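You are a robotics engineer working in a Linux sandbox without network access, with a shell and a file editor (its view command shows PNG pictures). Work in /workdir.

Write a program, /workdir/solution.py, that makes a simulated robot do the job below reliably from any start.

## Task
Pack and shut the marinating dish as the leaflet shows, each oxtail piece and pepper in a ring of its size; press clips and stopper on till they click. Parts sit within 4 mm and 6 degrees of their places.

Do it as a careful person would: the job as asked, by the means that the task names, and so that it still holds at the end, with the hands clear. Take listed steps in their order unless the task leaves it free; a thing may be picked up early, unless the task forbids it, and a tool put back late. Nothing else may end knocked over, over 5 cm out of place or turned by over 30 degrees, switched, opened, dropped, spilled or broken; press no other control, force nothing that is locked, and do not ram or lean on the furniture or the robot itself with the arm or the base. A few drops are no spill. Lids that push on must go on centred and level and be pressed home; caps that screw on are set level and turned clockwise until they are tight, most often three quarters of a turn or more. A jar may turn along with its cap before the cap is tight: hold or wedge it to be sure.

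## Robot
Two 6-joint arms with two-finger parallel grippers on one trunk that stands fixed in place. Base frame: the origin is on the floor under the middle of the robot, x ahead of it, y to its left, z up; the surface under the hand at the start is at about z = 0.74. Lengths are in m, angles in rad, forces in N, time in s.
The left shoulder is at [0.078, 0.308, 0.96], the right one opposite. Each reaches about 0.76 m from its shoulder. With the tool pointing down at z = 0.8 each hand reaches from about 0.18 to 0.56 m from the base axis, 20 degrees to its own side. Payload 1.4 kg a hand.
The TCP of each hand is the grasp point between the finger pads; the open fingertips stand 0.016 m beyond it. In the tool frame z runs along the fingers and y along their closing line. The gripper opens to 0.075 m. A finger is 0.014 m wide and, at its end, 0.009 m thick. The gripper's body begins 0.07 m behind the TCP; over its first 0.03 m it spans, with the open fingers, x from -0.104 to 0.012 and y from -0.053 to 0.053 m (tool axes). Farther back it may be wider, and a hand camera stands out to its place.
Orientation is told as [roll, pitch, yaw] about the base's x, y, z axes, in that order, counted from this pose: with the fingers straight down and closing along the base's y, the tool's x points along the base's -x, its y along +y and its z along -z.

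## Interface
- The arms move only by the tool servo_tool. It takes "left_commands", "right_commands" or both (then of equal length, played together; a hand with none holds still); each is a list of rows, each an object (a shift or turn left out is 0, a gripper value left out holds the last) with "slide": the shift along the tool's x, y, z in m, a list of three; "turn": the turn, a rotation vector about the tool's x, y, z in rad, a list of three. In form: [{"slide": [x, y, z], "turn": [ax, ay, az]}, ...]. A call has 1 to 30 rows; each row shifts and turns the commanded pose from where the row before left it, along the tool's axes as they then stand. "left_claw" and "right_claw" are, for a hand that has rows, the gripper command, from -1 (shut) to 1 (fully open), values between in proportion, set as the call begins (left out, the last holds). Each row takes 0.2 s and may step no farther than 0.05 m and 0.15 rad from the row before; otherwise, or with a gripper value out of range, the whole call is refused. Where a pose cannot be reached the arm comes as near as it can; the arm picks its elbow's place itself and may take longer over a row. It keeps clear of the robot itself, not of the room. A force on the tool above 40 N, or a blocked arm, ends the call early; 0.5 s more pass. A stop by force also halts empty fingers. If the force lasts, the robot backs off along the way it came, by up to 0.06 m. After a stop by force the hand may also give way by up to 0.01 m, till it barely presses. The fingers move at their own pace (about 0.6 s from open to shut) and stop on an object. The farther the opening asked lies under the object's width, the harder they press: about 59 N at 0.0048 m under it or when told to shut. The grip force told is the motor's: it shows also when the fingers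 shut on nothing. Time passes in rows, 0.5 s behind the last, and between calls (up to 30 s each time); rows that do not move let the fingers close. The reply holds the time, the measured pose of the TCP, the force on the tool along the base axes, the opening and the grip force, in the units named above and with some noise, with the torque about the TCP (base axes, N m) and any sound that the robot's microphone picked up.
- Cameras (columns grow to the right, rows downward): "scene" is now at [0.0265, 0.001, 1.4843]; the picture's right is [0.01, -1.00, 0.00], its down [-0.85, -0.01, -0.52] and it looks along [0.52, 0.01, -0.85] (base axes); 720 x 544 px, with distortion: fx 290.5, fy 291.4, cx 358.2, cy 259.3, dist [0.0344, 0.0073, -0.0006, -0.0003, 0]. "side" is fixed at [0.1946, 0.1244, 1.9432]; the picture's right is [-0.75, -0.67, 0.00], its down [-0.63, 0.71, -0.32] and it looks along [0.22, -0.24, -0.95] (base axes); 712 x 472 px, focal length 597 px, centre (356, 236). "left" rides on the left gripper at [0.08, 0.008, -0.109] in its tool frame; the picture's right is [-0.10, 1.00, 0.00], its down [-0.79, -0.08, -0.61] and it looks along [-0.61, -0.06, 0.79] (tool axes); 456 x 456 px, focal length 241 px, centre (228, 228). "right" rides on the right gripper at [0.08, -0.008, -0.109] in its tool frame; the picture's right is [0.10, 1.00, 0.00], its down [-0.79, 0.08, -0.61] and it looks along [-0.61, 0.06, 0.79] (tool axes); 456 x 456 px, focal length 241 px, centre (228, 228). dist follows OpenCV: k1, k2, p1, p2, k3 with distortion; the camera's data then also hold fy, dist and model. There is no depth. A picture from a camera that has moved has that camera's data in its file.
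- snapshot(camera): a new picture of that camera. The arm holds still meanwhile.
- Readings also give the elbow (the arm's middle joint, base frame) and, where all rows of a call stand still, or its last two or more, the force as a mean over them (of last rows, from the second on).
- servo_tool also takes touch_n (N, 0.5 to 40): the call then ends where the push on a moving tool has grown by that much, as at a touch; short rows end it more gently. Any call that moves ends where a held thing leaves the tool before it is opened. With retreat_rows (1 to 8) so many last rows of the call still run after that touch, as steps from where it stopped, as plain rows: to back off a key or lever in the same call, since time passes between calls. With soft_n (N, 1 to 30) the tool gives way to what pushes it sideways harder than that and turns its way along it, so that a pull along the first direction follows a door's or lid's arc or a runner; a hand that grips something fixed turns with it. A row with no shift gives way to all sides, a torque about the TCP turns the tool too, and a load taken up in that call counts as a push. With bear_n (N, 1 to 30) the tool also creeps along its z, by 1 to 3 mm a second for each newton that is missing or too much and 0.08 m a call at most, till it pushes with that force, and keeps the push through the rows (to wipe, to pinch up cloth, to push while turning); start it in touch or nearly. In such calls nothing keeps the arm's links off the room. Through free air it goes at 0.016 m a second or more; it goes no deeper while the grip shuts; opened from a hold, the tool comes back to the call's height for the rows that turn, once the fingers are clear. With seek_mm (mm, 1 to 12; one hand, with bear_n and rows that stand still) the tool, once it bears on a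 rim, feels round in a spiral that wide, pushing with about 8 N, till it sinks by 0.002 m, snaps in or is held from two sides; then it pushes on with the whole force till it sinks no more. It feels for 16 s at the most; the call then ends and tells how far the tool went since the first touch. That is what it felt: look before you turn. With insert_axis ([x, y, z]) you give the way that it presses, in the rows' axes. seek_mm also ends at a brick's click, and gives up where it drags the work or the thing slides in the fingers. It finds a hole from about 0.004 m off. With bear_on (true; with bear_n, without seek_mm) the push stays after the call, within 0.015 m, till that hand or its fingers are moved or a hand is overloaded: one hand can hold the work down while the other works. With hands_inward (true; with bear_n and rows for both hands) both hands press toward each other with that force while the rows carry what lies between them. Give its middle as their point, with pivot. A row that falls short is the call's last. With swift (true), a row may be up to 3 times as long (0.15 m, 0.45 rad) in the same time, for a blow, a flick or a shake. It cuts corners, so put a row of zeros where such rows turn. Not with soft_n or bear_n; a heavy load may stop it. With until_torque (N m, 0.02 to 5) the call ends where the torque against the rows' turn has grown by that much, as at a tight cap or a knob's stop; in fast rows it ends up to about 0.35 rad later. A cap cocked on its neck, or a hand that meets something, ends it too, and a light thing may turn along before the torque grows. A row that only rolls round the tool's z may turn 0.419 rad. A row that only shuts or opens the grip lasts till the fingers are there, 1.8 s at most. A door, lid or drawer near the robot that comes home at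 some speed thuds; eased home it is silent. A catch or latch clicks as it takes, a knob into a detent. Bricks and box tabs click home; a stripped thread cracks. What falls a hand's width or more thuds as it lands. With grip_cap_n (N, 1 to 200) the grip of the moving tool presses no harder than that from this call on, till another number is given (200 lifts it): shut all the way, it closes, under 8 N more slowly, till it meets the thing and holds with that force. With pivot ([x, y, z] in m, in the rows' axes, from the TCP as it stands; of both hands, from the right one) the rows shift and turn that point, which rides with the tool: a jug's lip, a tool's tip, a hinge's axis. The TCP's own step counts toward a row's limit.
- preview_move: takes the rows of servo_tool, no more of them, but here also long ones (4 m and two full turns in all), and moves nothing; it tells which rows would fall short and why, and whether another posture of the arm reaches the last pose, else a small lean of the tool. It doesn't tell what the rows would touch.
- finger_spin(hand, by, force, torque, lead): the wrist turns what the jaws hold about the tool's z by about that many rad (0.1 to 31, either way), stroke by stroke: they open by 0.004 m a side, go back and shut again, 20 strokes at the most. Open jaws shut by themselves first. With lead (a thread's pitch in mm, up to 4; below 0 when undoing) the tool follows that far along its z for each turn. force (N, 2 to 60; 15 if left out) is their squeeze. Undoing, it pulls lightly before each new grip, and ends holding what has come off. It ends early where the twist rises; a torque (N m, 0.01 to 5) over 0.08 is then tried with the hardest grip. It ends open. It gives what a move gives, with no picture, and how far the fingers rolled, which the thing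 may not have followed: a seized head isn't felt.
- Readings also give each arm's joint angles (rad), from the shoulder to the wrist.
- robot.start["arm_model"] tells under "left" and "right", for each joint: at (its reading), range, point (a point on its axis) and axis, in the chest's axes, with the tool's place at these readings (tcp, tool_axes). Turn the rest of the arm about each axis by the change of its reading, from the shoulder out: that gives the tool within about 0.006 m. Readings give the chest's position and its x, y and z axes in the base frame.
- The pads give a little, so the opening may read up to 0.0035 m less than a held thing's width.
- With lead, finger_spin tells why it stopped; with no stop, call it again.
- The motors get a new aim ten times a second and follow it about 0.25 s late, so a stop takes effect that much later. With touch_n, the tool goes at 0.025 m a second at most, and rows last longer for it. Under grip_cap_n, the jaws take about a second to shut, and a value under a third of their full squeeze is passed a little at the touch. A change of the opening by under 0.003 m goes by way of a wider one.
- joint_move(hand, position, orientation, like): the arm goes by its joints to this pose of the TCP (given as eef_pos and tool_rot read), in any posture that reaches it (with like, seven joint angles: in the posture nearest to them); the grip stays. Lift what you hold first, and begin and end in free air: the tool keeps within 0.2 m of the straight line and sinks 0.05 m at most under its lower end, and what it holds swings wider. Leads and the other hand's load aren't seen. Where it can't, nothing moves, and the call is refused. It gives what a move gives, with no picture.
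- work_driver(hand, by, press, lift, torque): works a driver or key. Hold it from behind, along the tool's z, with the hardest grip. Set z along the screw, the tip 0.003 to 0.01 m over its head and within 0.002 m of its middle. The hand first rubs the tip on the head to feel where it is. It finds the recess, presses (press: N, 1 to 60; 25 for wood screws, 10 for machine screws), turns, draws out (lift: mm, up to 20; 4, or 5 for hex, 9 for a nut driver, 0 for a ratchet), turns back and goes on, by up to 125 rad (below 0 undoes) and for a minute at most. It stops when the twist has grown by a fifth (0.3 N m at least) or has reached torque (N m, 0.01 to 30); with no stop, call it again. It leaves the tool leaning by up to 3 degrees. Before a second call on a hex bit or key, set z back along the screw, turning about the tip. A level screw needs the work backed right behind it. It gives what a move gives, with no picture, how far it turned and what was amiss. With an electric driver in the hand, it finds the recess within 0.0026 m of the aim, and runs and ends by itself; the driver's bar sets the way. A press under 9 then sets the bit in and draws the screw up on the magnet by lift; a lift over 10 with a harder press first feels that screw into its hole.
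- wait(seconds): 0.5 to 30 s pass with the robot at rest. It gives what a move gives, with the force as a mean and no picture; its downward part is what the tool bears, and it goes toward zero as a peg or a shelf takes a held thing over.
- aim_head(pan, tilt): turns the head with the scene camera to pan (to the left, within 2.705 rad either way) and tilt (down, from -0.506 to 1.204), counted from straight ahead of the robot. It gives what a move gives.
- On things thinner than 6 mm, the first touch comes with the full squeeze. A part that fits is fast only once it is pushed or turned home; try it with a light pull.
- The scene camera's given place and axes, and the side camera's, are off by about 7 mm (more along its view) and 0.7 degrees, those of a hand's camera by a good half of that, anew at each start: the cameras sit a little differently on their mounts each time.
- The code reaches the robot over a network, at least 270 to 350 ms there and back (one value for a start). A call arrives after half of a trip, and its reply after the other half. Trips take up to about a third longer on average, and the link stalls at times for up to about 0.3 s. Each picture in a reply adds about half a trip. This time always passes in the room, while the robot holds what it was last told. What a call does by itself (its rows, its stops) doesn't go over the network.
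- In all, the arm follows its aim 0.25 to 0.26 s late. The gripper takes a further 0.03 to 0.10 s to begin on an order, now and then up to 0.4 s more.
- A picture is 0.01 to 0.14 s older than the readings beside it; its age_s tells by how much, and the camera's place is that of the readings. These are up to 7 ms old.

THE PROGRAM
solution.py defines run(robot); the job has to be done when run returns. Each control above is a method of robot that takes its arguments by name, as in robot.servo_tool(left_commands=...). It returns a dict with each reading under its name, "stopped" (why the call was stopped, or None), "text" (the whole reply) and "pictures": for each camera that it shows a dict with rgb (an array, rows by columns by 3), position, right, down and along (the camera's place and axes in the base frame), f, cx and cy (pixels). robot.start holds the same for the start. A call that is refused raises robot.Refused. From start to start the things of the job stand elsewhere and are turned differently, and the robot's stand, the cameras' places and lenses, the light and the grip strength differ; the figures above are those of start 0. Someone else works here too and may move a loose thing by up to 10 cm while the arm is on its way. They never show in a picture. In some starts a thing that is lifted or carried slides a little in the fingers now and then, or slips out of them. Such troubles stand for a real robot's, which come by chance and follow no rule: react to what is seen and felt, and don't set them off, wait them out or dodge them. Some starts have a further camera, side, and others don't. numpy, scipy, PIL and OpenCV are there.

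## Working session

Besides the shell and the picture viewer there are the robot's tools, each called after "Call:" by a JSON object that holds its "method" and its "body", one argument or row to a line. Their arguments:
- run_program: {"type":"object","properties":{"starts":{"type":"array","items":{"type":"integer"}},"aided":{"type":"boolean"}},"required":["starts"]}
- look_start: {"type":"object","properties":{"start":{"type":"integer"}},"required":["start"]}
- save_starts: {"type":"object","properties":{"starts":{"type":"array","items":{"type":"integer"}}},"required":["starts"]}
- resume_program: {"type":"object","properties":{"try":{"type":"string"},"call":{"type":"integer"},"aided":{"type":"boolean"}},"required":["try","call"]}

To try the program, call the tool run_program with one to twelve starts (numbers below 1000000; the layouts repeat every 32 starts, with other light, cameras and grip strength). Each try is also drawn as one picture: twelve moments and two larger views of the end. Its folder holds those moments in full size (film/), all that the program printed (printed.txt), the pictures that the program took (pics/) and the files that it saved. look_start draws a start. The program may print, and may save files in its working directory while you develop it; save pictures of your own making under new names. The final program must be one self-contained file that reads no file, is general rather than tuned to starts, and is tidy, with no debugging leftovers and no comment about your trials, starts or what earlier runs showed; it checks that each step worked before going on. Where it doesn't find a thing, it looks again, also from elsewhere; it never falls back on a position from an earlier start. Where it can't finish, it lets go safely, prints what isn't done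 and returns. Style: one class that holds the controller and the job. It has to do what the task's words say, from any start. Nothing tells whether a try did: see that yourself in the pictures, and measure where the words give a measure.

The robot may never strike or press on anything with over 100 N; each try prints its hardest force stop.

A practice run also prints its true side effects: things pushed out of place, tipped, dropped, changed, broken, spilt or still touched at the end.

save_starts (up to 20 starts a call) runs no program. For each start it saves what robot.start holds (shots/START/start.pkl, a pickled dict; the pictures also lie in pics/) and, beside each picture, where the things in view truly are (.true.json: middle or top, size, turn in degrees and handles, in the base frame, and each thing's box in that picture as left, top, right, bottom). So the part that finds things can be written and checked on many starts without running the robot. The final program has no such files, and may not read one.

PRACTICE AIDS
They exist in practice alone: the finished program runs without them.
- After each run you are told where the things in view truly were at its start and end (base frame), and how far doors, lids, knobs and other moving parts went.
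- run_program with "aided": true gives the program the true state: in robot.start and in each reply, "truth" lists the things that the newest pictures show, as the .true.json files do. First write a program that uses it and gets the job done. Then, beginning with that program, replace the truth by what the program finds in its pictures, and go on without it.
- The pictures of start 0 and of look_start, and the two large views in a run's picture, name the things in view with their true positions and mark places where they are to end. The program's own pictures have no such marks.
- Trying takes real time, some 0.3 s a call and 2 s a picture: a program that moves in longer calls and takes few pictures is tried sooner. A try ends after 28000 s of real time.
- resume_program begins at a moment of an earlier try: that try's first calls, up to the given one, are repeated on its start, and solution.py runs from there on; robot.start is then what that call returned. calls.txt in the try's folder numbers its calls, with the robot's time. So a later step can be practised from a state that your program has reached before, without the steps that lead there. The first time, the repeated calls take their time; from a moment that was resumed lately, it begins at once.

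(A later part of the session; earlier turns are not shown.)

```bash
cd /workdir/dev; wc src/*; cat src/a_geom.py src/b_vision.py
```

```text
  169  1030  7092 src/a_geom.py
  414  3368 24079 src/b_vision.py
  401  2642 20939 src/c_robot.py
  205  1403 11653 src/d_survey.py
  475  3133 27268 src/e_job.py
   72   294  5186 src/feas0.py
 1736 11870 96217 total
"""Pack the marinating dish with rack, peppers and oxtail, then shut it with lid, clips and stopper."""
import copy
import math
from dataclasses import dataclass, field, replace

import cv2
import numpy as np
from scipy.optimize import least_squares, linear_sum_assignment
from scipy.spatial.transform import Rotation

MM = 0.001
DEG = math.pi / 180
TABLE = 0.74
SIDE = {"right": 1, "left": -1}
OTHER = {"right": "left", "left": "right"}


# ---------------------------------------------------------------- poses (4 x 4 matrices)

def shift(x=0.0, y=0.0, z=0.0):
    pose = np.eye(4)
    pose[:3, 3] = x, y, z
    return pose


def turn(axis, angle):
    """Turn about axis 0, 1 or 2; an array of angles gives an array of poses."""
    angle = np.asarray(angle, float)
    pose = np.tile(np.eye(4), angle.shape + (1, 1))
    i, j = (axis + 1) % 3, (axis + 2) % 3
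    pose[..., i, i] = pose[..., j, j] = np.cos(angle)
    pose[..., j, i] = np.sin(angle)
    pose[..., i, j] = -np.sin(angle)
    return pose


def upright(x, y, z, yaw=0.0):
    return shift(x, y, z) @ turn(2, yaw)


def step(twist):
    """The pose that a shift (first three numbers) and a rotation vector (last three) lead to."""
    pose = shift(*twist[:3])
    pose[:3, :3] = cv2.Rodrigues(np.array(twist[3:6], float))[0]
    return pose


def between(a, b):
    """The step from pose a to pose b, in the axes of a."""
    pose = np.linalg.solve(a, b)
    return np.r_[pose[:3, 3], Rotation.from_matrix(pose[:3, :3]).as_rotvec()]


def apply(pose, points):
    return np.asarray(points) @ pose[:3, :3].T + pose[:3, 3]


def spread_over(poses, points):
    return points @ poses[:, :3, :3].transpose(0, 2, 1) + poses[:, None, :3, 3]


def heading(pose):
    return math.atan2(pose[1, 0] - pose[0, 1], pose[0, 0] + pose[1, 1])


def lean(pose):
    return math.acos(min(1.0, max(-1.0, pose[2, 2])))


def apart(a, b):
    return math.hypot(a[0, 3] - b[0, 3], a[1, 3] - b[1, 3])


def wrap(angle, period=2 * math.pi):
    return (angle + period / 2) % period - period / 2


DOWN = np.diag([-1.0, 1.0, -1.0, 1.0])


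# ---------------------------------------------------------------- the arms

SHOULDER = {"right": np.array([0.06, -0.3, 0.96]), "left": np.array([0.06, 0.3, 0.96])}
UPPER_ARM, FOREARM, CRANK, WRIST = 0.264, math.hypot(0.06, 0.245), math.atan2(0.06, 0.245), 0.074
FLANGE = np.array([0.044, 0.0, 0.1663])
LOWEST = np.array([-2.4, -1.536, CRANK, -1.536, -1.536, -2.059])
HIGHEST = np.array([2.4, 2.059, 3.054, 1.536, 1.536, 2.059])
STIFFNESS = np.array([80.0, 80.0, 80.0, 10.0, 10.0, 10.0])      # N m a radian


def forward(hand, q):
    return (upright(*SHOULDER[hand], q[0]) @ shift(0.02) @ turn(1, q[1]) @ shift(z=UPPER_ARM) @ turn(1, q[2])
            @ shift(-0.06, 0, 0.245) @ turn(1, q[3]) @ shift(z=WRIST) @ turn(0, q[4]) @ turn(2, q[5]) @ shift(*FLANGE))


def inverse(hand, pose):
    """Joint angles for one tool pose or an array of them; a pose too far away gives a straight elbow."""
    axes = pose[..., :3, :3]
    wrist = pose[..., :3, 3] - axes @ FLANGE - SHOULDER[hand]
    swing = np.arctan2(wrist[..., 1], wrist[..., 0])
    m = turn(2, -swing)[..., :3, :3] @ axes
    pitch = np.arctan2(m[..., 0, 2], m[..., 2, 2]) % (2 * math.pi)
    out = np.hypot(wrist[..., 0], wrist[..., 1]) - 0.02 - WRIST * np.sin(pitch)
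    up = wrist[..., 2] - WRIST * np.cos(pitch)
    bend = np.arccos(np.clip((out ** 2 + up ** 2 - UPPER_ARM ** 2 - FOREARM ** 2) / (2 * UPPER_ARM * FOREARM), -1, 1))
    raised = np.arctan2(out, up) - np.arctan2(FOREARM * np.sin(bend), UPPER_ARM + FOREARM * np.cos(bend))
    return np.stack([swing, raised, bend + CRANK, pitch - raised - bend - CRANK,
                     np.arcsin(np.clip(-m[..., 1, 2], -1, 1)), np.arctan2(m[..., 1, 0], m[..., 1, 1])], -1)


def give(hand, q):
    """By how much the joints' aims must lead for each newton that the tool is to push along x, y and z."""
    slopes = np.array([(forward(hand, q + 1e-5 * axis) - forward(hand, q))[:3, 3] / 1e-5 for axis in np.eye(6)])
    return slopes / STIFFNESS[:, None]


def gripper_outline():
    """Points on the edges of the shut gripper, and for each the way in which it moves as the jaws open."""
    def line(a, b, spacing):
        return np.linspace(a, b, int(np.linalg.norm(np.subtract(a, b)) / spacing) + 2)

    steps = [(16, -7, 7, 9.5, 4.5), (4.5, -34, 7, 10, 4.5), (-13, -54, 8, 18, 5), (-32.5, -104, 12, 20, 8)]
    finger = np.vstack([np.vstack([line((fin, y, z), (back, y, z), spacing) for y in (0, thick)]
                                  + [[(x, thick / 2, z) for x in (fin, back)]]
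                                  + [[(x, y, z - 9) for x in (fin, back) for y in (0, thick)]])
                        for z, fin, back, thick, spacing in steps])
    body = [line((x, -53, z), (x, 53, z), 18) for x in (-104, 12) for z in (-62, -100)]
    body += [line((-104, y, -62), (12, y, -62), 18) for y in (-53, 53)]
    body += [line((12, y, -102), (66, y, -102), 14) for y in (-14, 14)]
    body += [line((x, -22, z), (x, 22, z), 15) for x, z in ((62, -104), (82, -92), (100, -108), (98, -132))]
    body = np.vstack(body)
    points = np.vstack([finger, finger * (1, -1, 1), body]) * MM
    return points, np.outer(np.repeat([0.5, -0.5, 0.0], [len(finger), len(finger), len(body)]), (0, 1, 0))


GRIPPER, GRIPPER_OPENS = gripper_outline()
FINGER = np.array([(x, y, z) for z, fin, back, thick in ((16, -7, 7, 9), (-24, -37, 9, 14), (-54, -104, 12, 17))
                   for x in (fin, back) for y in (0, thick)]) * MM     # as the camera sees it, level by level
WIDEST = 0.075
PINCH = 0.010       # how far beyond the TCP the pads hold a part


@dataclass
class Block:
    """An obstacle: a box about the origin of its pose, with rounded upright edges."""
    pose: np.ndarray
    half: np.ndarray
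    corner: float = 0.0

    def distance(self, points):
        over = np.abs((points - self.pose[:3, 3]) @ self.pose[:3, :3]) - self.half
        x, y, z = over[..., 0] + self.corner, over[..., 1] + self.corner, over[..., 2]
        flat = np.hypot(np.maximum(x, 0), np.maximum(y, 0)) + np.minimum(np.maximum(x, y), 0) - self.corner
        return np.hypot(np.maximum(flat, 0), np.maximum(z, 0)) + np.minimum(np.maximum(flat, z), 0)


def clearance(points, blocks, enough):
    """For each row of points, the least distance to the table and to the blocks, as far as it is under enough."""
    cloud = points.reshape(-1, 3)
    x, y, z = np.ascontiguousarray(cloud.T)
    least = np.minimum(z - TABLE, enough)
    low, high = np.array([x.min(), y.min(), z.min()]), np.array([x.max(), y.max(), z.max()])
    for block in blocks:
        middle, reach = block.pose[:3, 3], np.abs(block.pose[:3, :3]) @ block.half + enough
        if (low < middle + reach).all() and (high > middle - reach).all():
            near = np.flatnonzero(z < middle[2] + reach[2])
            near = near[(np.abs(x[near] - middle[0]) < reach[0]) & (np.abs(y[near] - middle[1]) < reach[1])]
            least[near] = np.minimum(least[near], block.distance(cloud[near]))
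    return least.reshape(points.shape[:-1]).min(-1)


# ---------------------------------------------------------------- the parts (sizes in mm, origin under the middle)

def box(x, y, half_x, half_y, low, high):
    return np.array([(x + a * half_x, y + b * half_y, z) for a in (1, -1) for b in (1, -1) for z in (low, high)]) * MM


def lathe(*profile, x=0.0, y=0.0, stretch=1.0):
    """The corners of a round solid from (radius, height) pairs; stretch makes it longer along y."""
    t = np.arange(28) * 2 * math.pi / 28
    return np.vstack([np.c_[x + r * np.cos(t), y + stretch * r * np.sin(t), np.full(28, z)] for r, z in profile]) * MM


def crown(radii, heights, top, inset, corners=range(12)):
    """The corners of a flat, uneven solid from the radius and height of its rim at every 30 degrees."""
    t, r, z = np.array([np.arange(12) * 30 * DEG, radii, heights])[:, list(corners)]
    return np.vstack([np.c_[r * np.cos(t), r * np.sin(t), z],
                      np.c_[(r - inset) * np.cos(t), (r - inset) * np.sin(t), np.full(len(t), top)]]) * MM


def fourfold(x, y):
    return [(a * x, b * y) for a in (1, -1) for b in (1, -1)]


@dataclass(eq=False)
class Grip:
    turns: tuple            # ways in which the hand may face, in 24ths of a turn from the part's x
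    width: float
    height: float
    cost: float = 0.0
    spare: float = 8        # how much wider the jaws must be as they come down
    skew: float = 0.0       # a turn and a roll of the hand that the part follows as the jaws shut
    roll: float = 0.0
    beyond: float = 0.0     # how far past the part's middle the fingers are
    plain: "Grip" = None    # for a makeshift, the grip that it ends in

    def tool(self, facing, tilt, shut=False):
        """The tool's pose in the frame of the part."""
        askew = np.eye(4) if shut else turn(2, self.skew) @ turn(0, self.roll)
        return turn(2, facing) @ shift(self.beyond * MM, 0, self.height * MM) @ askew @ turn(1, -tilt) @ DOWN @ shift(z=-PINCH)


def with_makeshifts(grips, skews=(), rolls=(), offsets=()):
    """These grips, and askew ones that serve to bring a part out of a tight or far place."""
    return grips + tuple(
        replace(grip, cost=grip.cost + (abs(skew) + 1.3 * abs(roll) + 2 * beyond) / 4, skew=skew * DEG, roll=roll * DEG,
                spare=8 + 0.45 * abs(skew) + 0.15 * abs(roll), beyond=beyond, plain=grip)
        for grip in grips for skew in (0, *skews) for roll in (0, *rolls) for beyond in (0, *offsets)
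        if (skew or roll or beyond) and not (roll and beyond))


@dataclass(eq=False)
class Kind:
    name: str
    layers: list            # (colour, least step of that colour at an edge, convex solids that show it)
    bulk: list              # (x, y, half x, half y, low, high, corner radius) of the room it takes
    patch: tuple = None     # (colour, its height, its length, its width) as seen from above
    grips: tuple = ()
    turns: tuple = (0, 12)  # turns that leave it as well placed, in 24ths
    swing: float = 6 * DEG  # how far its heading may be off in the head's picture
    force: float = 200.0
    holes: np.ndarray = None


ANY = tuple(range(24))
ALONG = (23, 0, 1, 11, 12, 13)
FLOOR, RIM, PLATE, LID_UNDER, LID_TOP, KNOB_TOP = 6, 60, 7, 8, 12, 34
PEPPER_RINGS, SMALL_RINGS, LARGE_RINGS = [(36, 0), (-36, 0)], [(0, 44), (0, -44)], fourfold(76, 38)
TABS = fourfold(139.5, 38)

DISH = Kind(
    "dish",
    [("glass", 0.06, [np.vstack([lathe((7, 1.5), (7, RIM), x=x, y=y) for x, y in fourfold(118, 75)])]
      + [box(x, y, 15, 13.5, 54, RIM) for x, y in fourfold(138, 38)])],
    [(a * 124, 0, 3, 82, 0, RIM, 0) for a in (1, -1)] + [(0, a * 81, 125, 3, 0, RIM, 0) for a in (1, -1)]
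    + [(x, y, 14, 14, 0, RIM, 0) for x, y in TABS])
RACK = Kind(
    "rack",
    [("teal", 0.12, [box(0, 0, 117.5, 74.5, PLATE - 3, PLATE), box(0, 0, 12, 5, PLATE, 42)]
      + [lathe((radius, PLATE), (radius, PLATE + 8), x=x, y=y)
         for radius, rings in ((28, SMALL_RINGS), (34.5, LARGE_RINGS)) for x, y in rings])],
    [(0, 0, 117.5, 74.5, 0, PLATE + 8, 0), (0, 0, 12, 5, 0, 42, 0)], ("teal", PLATE, 237, 152),
    with_makeshifts((Grip((0, 12), 10, 31), Grip((6, 18), 24, 31, 0.3)), (-30, -15, 15, 30)),
    holes=np.array([(x + r * math.cos(k * 60 * DEG), y + r * math.sin(k * 60 * DEG), PLATE - 0.2)
                    for x, y in SMALL_RINGS + LARGE_RINGS for k, r in enumerate([13] * 6 + [0])]
                   + [(x, y, PLATE - 0.2) for x, y in PEPPER_RINGS]) * MM)
RING_WALLS = ("shade", 0.12, [lathe((radius, PLATE), (radius - 0.6, PLATE + 6.5), x=x, y=y) for radius, rings
                              in ((17.3, PEPPER_RINGS), (27.4, SMALL_RINGS), (33.7, LARGE_RINGS)) for x, y in rings])
LID = Kind(
    "lid",
    [("teal", 0.10, [lathe((20, LID_TOP), (20, KNOB_TOP))]
      + [box(x + a * 11, y, 1.5, 11.5, LID_TOP, LID_TOP + 3) for x, y in TABS for a in (1, -1)]),
     ("teal", 0.04, [box(a * 117.5, 0, 2, 68, 1, LID_UNDER) for a in (1, -1)]
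      + [box(0, a * 74.5, 111, 2, 1, LID_UNDER) for a in (1, -1)]),
     ("glass", 0.03, [box(0, 0, 125, 82, LID_UNDER, LID_TOP)]
      + [box(x, y, 15, 14, LID_UNDER, LID_TOP) for x, y in fourfold(138, 38)])],
    [(0, 0, 125, 82, 0, LID_TOP, 0), (0, 0, 20, 20, 0, KNOB_TOP, 20)] + [(x, y, 14, 14, 0, 15, 0) for x, y in TABS],
    ("teal", 23, 52, 40), (Grip(ANY, 40, 24),))
TRAY = Kind(
    "tray", [("glass", 0.08, [np.vstack([lathe((4, 0), (15, 12), (15, 14), x=x, y=y) for x, y in fourfold(104, 61)])])],
    [(a * 115, 0, 4, 76, 0, 17, 0) for a in (1, -1)] + [(0, a * 72, 119, 4, 0, 17, 0) for a in (1, -1)],
    ("white", 10, 238, 152))
PEPPER = Kind(
    "pepper", [("orange", 0.15, [lathe((9, 0), (13.5, 9), (15, 20), (12, 26), (6, 28))])],
    [(0, 0, 15.5, 15.5, 0, 32, 15.5)], ("orange", 16, 33, 28), (Grip(ANY, 31, 19),), ANY, 0.0, 20)
SMALL = Kind(
    "small oxtail",
    [("curry", 0.1, [crown((16.5, 18.1, 19.5, 15.5, 15.2, 16.7, 21.4, 19.6, 22.6, 17.4, 17.2, 18.8),
                           (29, 29.5, 33.5, 31.5, 28, 29.5, 29.5, 35, 31.5, 28.5, 32.5, 34.5), 35.4, 4.7)])],
    [(0, 0, 21.5, 19.5, 0, 35, 18)], ("curry", 32, 38, 34),
    (Grip(ANY, 43, 25),), ANY, 15 * DEG, 25)
LARGE = Kind(
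    "large oxtail",
    [("curry", 0.1, [crown((24.1, 25.2, 20.8, 22.2, 24.2, 24.8, 27.1, 26.4, 15.9, 16.8, 23.1, 24.6),
                           (32, 28.5, 29.5, 30, 32.5, 31, 31.5, 32, 33, 34, 32.5, 33.5), 33.3, 1.9, half)
                     for half in (range(9), (8, 9, 10, 11, 0, 2))])],
    [(0, 0, 28, 23.5, 0, 35, 23)], ("curry", 32, 52, 41),
    (Grip(ALONG, 48, 25), Grip(ANY, 55, 25, 0.7)), ANY, 15 * DEG, 25)
CLIP = Kind(
    "clip", [("blue", 0.2, [box(0, 0, 18.5, 8, 16, 23)] + [box(a * 17, 0, 1.5, 8, 0, 23) for a in (1, -1)])],
    [(0, 0, 18.5, 8, 0, 23, 0)], ("blue", 16, 41, 21),
    with_makeshifts((Grip((6, 18), 37, 17), Grip((0, 12), 16, 17, 0.5)), (-28, -14, 14, 28), (-12, 12), (7,)),
    swing=24 * DEG)
STOPPER = Kind(
    "stopper", [("red", 0.15, [lathe((11, 12.5), (11, 25)), lathe((5.5, 0), (5.5, 12.5))])],
    [(0, 0, 11, 11, 0, 25, 11)], ("red", 18, 26, 21), (Grip(ANY, 22, 21),), ANY, 0.0)
FLAT = (DISH, RACK, LID, TRAY)
OXTAIL = (SMALL, LARGE)
FOOD = (PEPPER,) + OXTAIL
CLICKING = (CLIP, STOPPER)

# The leaflet's steps in order: the part, the part that takes it, its seats on that, and how deep it sinks into them.
STEPS = [(RACK, DISH, [shift(z=FLOOR * MM)], (RIM - FLOOR) * MM)]
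STEPS += [(kind, RACK, [shift(x * MM, y * MM, PLATE * MM) for x, y in rings], (RIM - FLOOR - PLATE) * MM)
          for kind, rings in zip(FOOD, (PEPPER_RINGS, SMALL_RINGS, LARGE_RINGS))]
STEPS += [(LID, DISH, [shift(z=(RIM - LID_UNDER) * MM)], LID_UNDER * MM),
          (CLIP, LID, [upright(x * MM, y * MM, -6 * MM, 90 * DEG) for x, y in TABS], 16 * MM),
< truncated lines 316-350 >
...    return local[..., :2] / np.maximum(local[..., 2:], 0.005) * self.focal + self.centre

    def on_level(self, pixels, height):
        pixels = np.asarray(pixels, float)
        rays = np.dstack([(np.atleast_2d(pixels)[None] - self.centre) / self.focal, [[1.0] * len(np.atleast_2d(pixels))]])
        rays = rays[0] @ self.camera[:3, :3].T
        points = self.camera[:3, 3] + rays * (height - self.camera[2, 3]) / np.minimum(rays[:, 2:], -0.02)
        return points.reshape(pixels.shape[:-1] + (3,))

    def hide(self, points):
        """Mark the pixels that the hull of these points covers."""
        hull = cv2.convexHull(np.clip(self.pixels(points), -4000, 4000).astype(np.int32))
        cv2.fillConvexPoly(self.hidden, hull, 1)
        cv2.polylines(self.hidden, [hull], True, 1, 3)

    def shows(self, pixels):
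        col, row = (np.clip(np.rint(pixels[..., k]), 0, self.hidden.shape[1 - k] - 1).astype(int) for k in (0, 1))
        return self.hidden[row, col] == 0

    def colour(self, name):
        """How much of that colour each pixel has, whatever its brightness."""
        if name not in self.maps:
            r, g, b = self.hues
            self.maps[name] = {"teal": (g + b) / 2 - r, "glass": np.minimum(b - r, 0.1), "blue": np.maximum(b - g, 0),
                               "red": r - 2 * g + b, "orange": np.maximum(r - 1.5 * g, 0), "curry": g - b,
                               "shade": -np.log(self.smooth[..., 1])}[name]
        return self.maps[name]

    def chart(self, name, height):
        """From above, the cells of CHART at that height which have that colour and no other."""
        r, g, b = self.hues
        wood = np.median(self.smooth[(r - b > 0.45) & (g > b)], 0)
        grey = np.minimum(0.55 - np.abs(r - b) / (3 * (wood[0] - wood[2]) / wood.sum()), 0.25 - np.abs(r - g))
        tests = {"teal": (g - r - 0.3, b - r - 0.25, 0.2 + g - b), "blue": (b - g - 0.24,),
                 "red": (r - 2 * g + b - 0.65, 0.22 + b - g), "orange": (r - 1.5 * g - 0.28, g - b - 0.22),
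                 "curry": (g - b - 0.46, r - g - 0.2, 0.45 + 1.5 * g - r), "grey": (grey,),
                 "white": (grey, self.smooth[..., 2] / wood[2] - 1.5), "wood": (-grey, 0.62 + b - g, g - b - 0.1, 0.75 + g - r, r - g)}
        pixels = self.pixels(CHART + (0, 0, height))
        return ((sample(np.minimum.reduce(tests[name]), pixels) > 0) & self.shows(pixels)).astype(np.uint8)

    def holes(self):
        """The middles of the small spots that are not teal and have teal all round."""
        if "holes" not in self.maps:
            teal = self.smooth[..., 1:].mean(-1) - self.smooth[..., 0]
            around = cv2.morphologyEx(teal, cv2.MORPH_CLOSE, cv2.getStructuringElement(cv2.MORPH_ELLIPSE, (19, 19)))
            depth = (around - teal) / np.maximum(around, 15) * (around > 15)
            _, labels, stats, _ = cv2.connectedComponentsWithStats((depth > 0.38).astype(np.uint8))
            spots = []
            for label, (x, y, w, h, area) in enumerate(stats):
                if label and 4 <= area <= 260 and max(w, h) <= 20 and area >= 0.5 * w * h and min(x, y) > 0:
                    window = np.s_[y - 1:y + h + 1, x - 1:x + w + 1]
                    near = cv2.dilate((labels[window] == label).astype(np.uint8), np.ones((3, 3)))
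                    m = cv2.moments(np.clip((depth[window] - 0.15) / 0.45, 0, 1) * near)
                    if depth[window].max() > 0.6:
                        spots.append((x - 1 + m["m10"] / m["m00"], y - 1 + m["m01"] / m["m00"]))
            self.maps["holes"] = np.array(spots).reshape(-1, 2)
        return self.maps["holes"]


def sample(image, pixels):
    flat = pixels.reshape(-1, pixels.shape[-2], 2).astype(np.float32)
    return cv2.remap(image, flat, None, cv2.INTER_LINEAR, borderMode=cv2.BORDER_REPLICATE).reshape(pixels.shape[:-1])


def patches(kind, view, foot):
    """Where patches lie that could be this part, standing at that height: (how unlike, size, pose), best first."""
    colour, height, length, width = kind.patch
    cells = view.chart(colour, foot + height * MM)
    disc = cv2.getStructuringElement(cv2.MORPH_ELLIPSE, (9, 9) if colour in ("teal", "white") else (3, 3))
    cells = cv2.morphologyEx(cells, cv2.MORPH_CLOSE, np.ones((3, 3)))
    cv2.drawContours(cells, cv2.findContours(cells, cv2.RETR_EXTERNAL, cv2.CHAIN_APPROX_SIMPLE)[0], -1, 1, cv2.FILLED)
    found = []
    for contour in cv2.findContours(cv2.morphologyEx(cells, cv2.MORPH_OPEN, disc), cv2.RETR_EXTERNAL, cv2.CHAIN_APPROX_SIMPLE)[0]:
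        m = cv2.moments(cv2.convexHull(contour))
        if m["m00"] > 4:
            spread, axes = np.linalg.eigh(np.array([[m["mu20"], m["mu11"]], [m["mu11"], m["mu02"]]]) / m["m00"])
            sides = np.sqrt(spread[::-1]) * (3.5 if length > 100 else 4) * CELL + CELL
            unlike = np.linalg.norm(np.log(sides / (length * MM, width * MM)))
            x, y = CHART[0, 0, :2] + np.array([m["m10"], m["m01"]]) / m["m00"] * CELL
            found.append((unlike, math.sqrt(sides.prod()), upright(x, y, foot, math.atan2(axes[1, 1], axes[0, 1]))))
    return sorted(found, key=lambda entry: entry[0])


def leaflet_feet(view):
    """The middles of the lower edges of the leaflets: long edges with the table before them and paper behind."""
    grey = view.chart("grey", TABLE).astype(np.float32)

    def band(near, far):
        return cv2.blur(np.roll(grey, -round((near + far) / 2 / CELL), 1), (round((far - near) / CELL), round(0.42 / CELL)))

    score = np.minimum(band(0.002, 0.014) - band(-0.014, -0.002), 1.4 * band(0.18, 0.24)) * (CHART[..., 0] > 0.45)
    feet = []
    while score.max() > 0.55:
        foot = CHART[np.unravel_index(score.argmax(), score.shape)] + (0, 0, TABLE)
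        score[np.abs(CHART[..., 1] - foot[1]) < 0.4] = 0
        feet.append(foot)
    return feet


def outline(solids, pose, view, spacing=2.5):
    """Points on the outline of these solids: in the part's frame, as pixels, and the way out of the outline."""
    found, hulls = [], []
    for solid in solids:
        depth = view.local(apply(pose, solid))[:, 2]
        if depth.max() <= NEAREST:
            continue
        if depth.min() <= NEAREST:          # cut off what lies behind the camera
            a, b = (k.ravel() for k in np.meshgrid(np.flatnonzero(depth > NEAREST), np.flatnonzero(depth <= NEAREST)))
            cut = solid[a] + (solid[b] - solid[a]) * ((depth[a] - NEAREST) / (depth[a] - depth[b]))[:, None]
            solid = np.vstack([solid[depth > NEAREST], cut])
            depth = view.local(apply(pose, solid))[:, 2]
        corners = view.pixels(apply(pose, solid))
        a = cv2.convexHull(corners.astype(np.float32), returnPoints=False)[:, 0]
        b = np.roll(a, -1)
        along = corners[b] - corners[a]
        length = np.linalg.norm(along, axis=1) + 1e-9
        normal = np.c_[along[:, 1], -along[:, 0]] / length[:, None]
        ends = np.r_[0, np.cumsum(length)]
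        at = np.arange(spacing / 2, ends[-1], spacing)
        edge = np.searchsorted(ends, at) - 1
        t = ((at - ends[edge]) / length[edge])[:, None]
        w = t * depth[a[edge], None] / (t * depth[a[edge], None] + (1 - t) * depth[b[edge], None])
        found.append(np.c_[solid[a[edge]] * (1 - w) + solid[b[edge]] * w, corners[a[edge]] + along[edge] * t,
                           normal[edge], np.full(len(at), len(hulls))])
        hulls.append((normal, (corners[a] * normal).sum(1)))
    found = np.vstack(found + [np.zeros((0, 8))])
    found = found[(np.abs(found[:, 3:5] - view.centre) < 1.5 * view.centre).all(1)]
    for index, (normal, offset) in enumerate(hulls):
        outside = ((found[:, 3:5] + 1.5 * found[:, 5:7]) @ normal.T - offset).max(1) > 0
        found = found[outside | (found[:, 7] == index)]
    return found[:, :3], found[:, 3:5], found[:, 5:7]


def edges(image, pixels, normals, reach):
    """Along each normal, where the colour falls off most steeply, and by how much."""
    t = np.arange(-reach - 1, reach + 1.01, 0.5)
    profile = sample(image, pixels[:, None] + normals[:, None] * t[:, None])
    fall, t, rows = profile[:, :-4] - profile[:, 4:], t[2:-2], np.arange(len(pixels))
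    peak = (fall[:, 1:-1] >= fall[:, :-2]) & (fall[:, 1:-1] > fall[:, 2:])
    best = 1 + (peak * fall[:, 1:-1] * np.exp(-0.5 * (t[1:-1] / reach) ** 2)).argmax(1)
    before, top, after = fall[rows, best - 1], fall[rows, best], fall[rows, best + 1]
    fine = np.clip(0.5 * (before - after) / np.minimum(before - 2 * top + after, -1e-6), -1, 1)
    return t[best] + 0.5 * fine, top * peak[rows, best - 1]


def search(kind, view, guess, span, yaws, pitch):
    """The shift (up to span, in steps of pitch) and turn of the guess whose outline the picture bears out best."""
    ticks = np.arange(-round(span / pitch), round(span / pitch) + 1) * pitch
    shifts = np.array([(x, y, 0.0) for x in ticks for y in ticks])
    blur = max(1.0, 0.5 * pitch * view.focal / np.linalg.norm(guess[:3, 3] - view.camera[:3, 3]))
    total, seen = np.zeros((2, len(yaws), len(shifts)))
    for colour, least, solids in kind.layers:
        image = cv2.GaussianBlur(view.colour(colour), (0, 0), 0.7 * blur)
        for k, yaw in enumerate(yaws):
            pose = guess @ turn(2, yaw)
            points, pixels, normals = outline(solids, pose, view)
            every = len(points) // 110 + 1
            points, normals = apply(pose, points[::every]), normals[::every] * 1.3 * blur
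            for first in range(0, len(shifts) if len(points) > 1 else 0, 4000):
                part = np.s_[first:first + 4000]
                pixels = view.pixels(points + shifts[part, None])
                length = np.minimum(np.linalg.norm(np.gradient(pixels, axis=1), axis=-1), 4 * every) * view.shows(pixels)
                fall = sample(image, pixels - normals) - sample(image, pixels + normals)
                total[k, part] += (np.tanh(fall / (2.5 * least)) * length).sum(1)
                seen[k, part] += length.sum(1)
    if kind.holes is not None and len(view.holes()):
        spots = np.ones(view.hidden.shape, np.uint8)
        spots[tuple(np.rint(view.holes()).astype(int).T[::-1])] = 0
        spots = np.exp(-0.5 * (cv2.distanceTransform(spots, cv2.DIST_L2, 3) / blur) ** 2)
        for k, yaw in enumerate(yaws):
            total[k] += 10 * sample(spots, view.pixels(apply(guess @ turn(2, yaw), kind.holes) + shifts[:, None])).sum(1)
    score = total / (0.6 * seen + 0.4 * seen.max() + 1)
    k, best = np.unravel_index(score.argmax(), score.shape)
    return shift(*shifts[best]) @ guess @ turn(2, yaws[k])


@dataclass
class Sight:
    pose: np.ndarray
    weight: np.ndarray      # what the picture alone tells of the pose: the inverse of its covariance
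    support: float          # the share of the outline in view that has an edge on it
    seen: float             # the share of the outline that is in view
    holes: int
    contrast: float         # how well the colour falls off across the outline, from -1 to 1


def fit(kind, view, guess, spread, reaches=(8, 5, 3, 2), start=None):
    """Fit the pose to the picture; spread is how far the guess may be off, along and about its axes."""
    prior = np.zeros((7, 7))
    prior[:6, :6] = np.diag(np.asarray(spread) ** -2.0) if np.ndim(spread) == 1 else np.linalg.inv(spread)
    prior[6, 6] = 0.5 ** -2                 # the seventh unknown: how many pixels blur adds to every outline
    pose, fat = guess if start is None else start, 0.0
    for reach in reaches:
        marks, in_view, in_all, contrast = [np.zeros((0, 8))], 0, 1, 0.0
        for colour, least, solids in kind.layers:
            points, pixels, normals = outline(solids, pose, view)
            shown = view.shows(pixels) & view.shows(pixels + 2 * normals) & view.shows(pixels - 2 * normals)
            in_view, in_all = in_view + shown.sum(), in_all + len(shown)
            if shown.any():
                points, pixels, normals = points[shown], pixels[shown], normals[shown]
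                offset, fall = edges(view.colour(colour), pixels, normals, reach)
                inside, outside = sample(view.colour(colour), np.array([pixels - 1.5 * normals, pixels + 1.5 * normals]))
                contrast += np.tanh((inside - outside) / (2.5 * least)).sum()
                pixels = pixels + normals * offset[:, None]
                marks.append(np.c_[points, pixels, normals, np.ones(len(points))][(fall > least) & view.shows(pixels)])
        if kind.holes is not None and reach <= 5 and len(view.holes()):
            gaps = np.linalg.norm(view.holes()[:, None] - view.pixels(apply(pose, kind.holes)), axis=2)
            close = gaps.min(1) < min(reach, 3.5)
            for axis in np.eye(2) * 4:
                marks.append(np.c_[kind.holes[gaps.argmin(1)], view.holes(), np.tile([*axis, 0], (len(gaps), 1))][close])
        points, pixels, normals, is_edge = np.split(np.vstack(marks), [3, 5, 7], axis=1)
        for _ in range(4):
            local = view.local(apply(pose, points))
            miss = ((view.pixels(apply(pose, points)) - pixels) * normals).sum(1) + fat * is_edge[:, 0]
            pull = np.c_[normals, -(normals * local[:, :2]).sum(1) / local[:, 2]] * view.focal / local[:, 2:]
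            pull = pull @ view.camera[:3, :3].T @ pose[:3, :3]
            slope = np.c_[pull, np.cross(points, pull), is_edge]
            trust = 0.5 / (1 + (miss / np.linalg.norm(normals, axis=1) / (0.35 * reach)) ** 2)
            weight = slope.T @ (slope * trust[:, None])
            change = -np.linalg.solve(weight + prior, slope.T @ (trust * miss) + prior @ np.r_[between(guess, pose), fat])
            pose, fat = pose @ step(change), fat + change[6]
    weight = weight[:6, :6] - np.outer(weight[:6, 6], weight[6, :6]) / (weight[6, 6] + prior[6, 6])
    good = np.abs(miss) < 0.75 * reach * np.linalg.norm(normals, axis=1)
    on_edge = is_edge[:, 0] > 0
    return Sight(pose, weight, (good & on_edge).sum() / max(in_view, 12), in_view / in_all, (good & ~on_edge).sum() // 2,
                 contrast / max(in_view, 12))


def fingertips(pictures):
    """The pixels of the two open fingertips, from pictures with different backgrounds."""
    stack = np.stack([cv2.GaussianBlur(rgb[150:270].astype(np.float32), (0, 0), 0.7) for rgb in pictures])
    vivid = cv2.resize(np.median(2 * stack.max(-1) - stack.min(-1), 0), None, fx=4, fy=4, interpolation=cv2.INTER_CUBIC)
    tips = []
    for left in (100, 234):
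        half = vivid[:, 4 * left:4 * (left + 122)]
        dark, bright = np.percentile(half[320:], 15), np.median(half[80:240])
        labels = cv2.connectedComponents((half < 0.55 * dark + 0.45 * bright).astype(np.uint8))[1]
        rows, cols = np.nonzero(labels == 1 + np.bincount(labels[400:].ravel(), minlength=2)[1:].argmax())
        if not len(rows):
            return None
        tips.append((left + (cols[rows < rows.min() + 14].mean() - 1.5) / 4, 150 + (rows.min() - 2) / 4))
    return np.array(tips)
```

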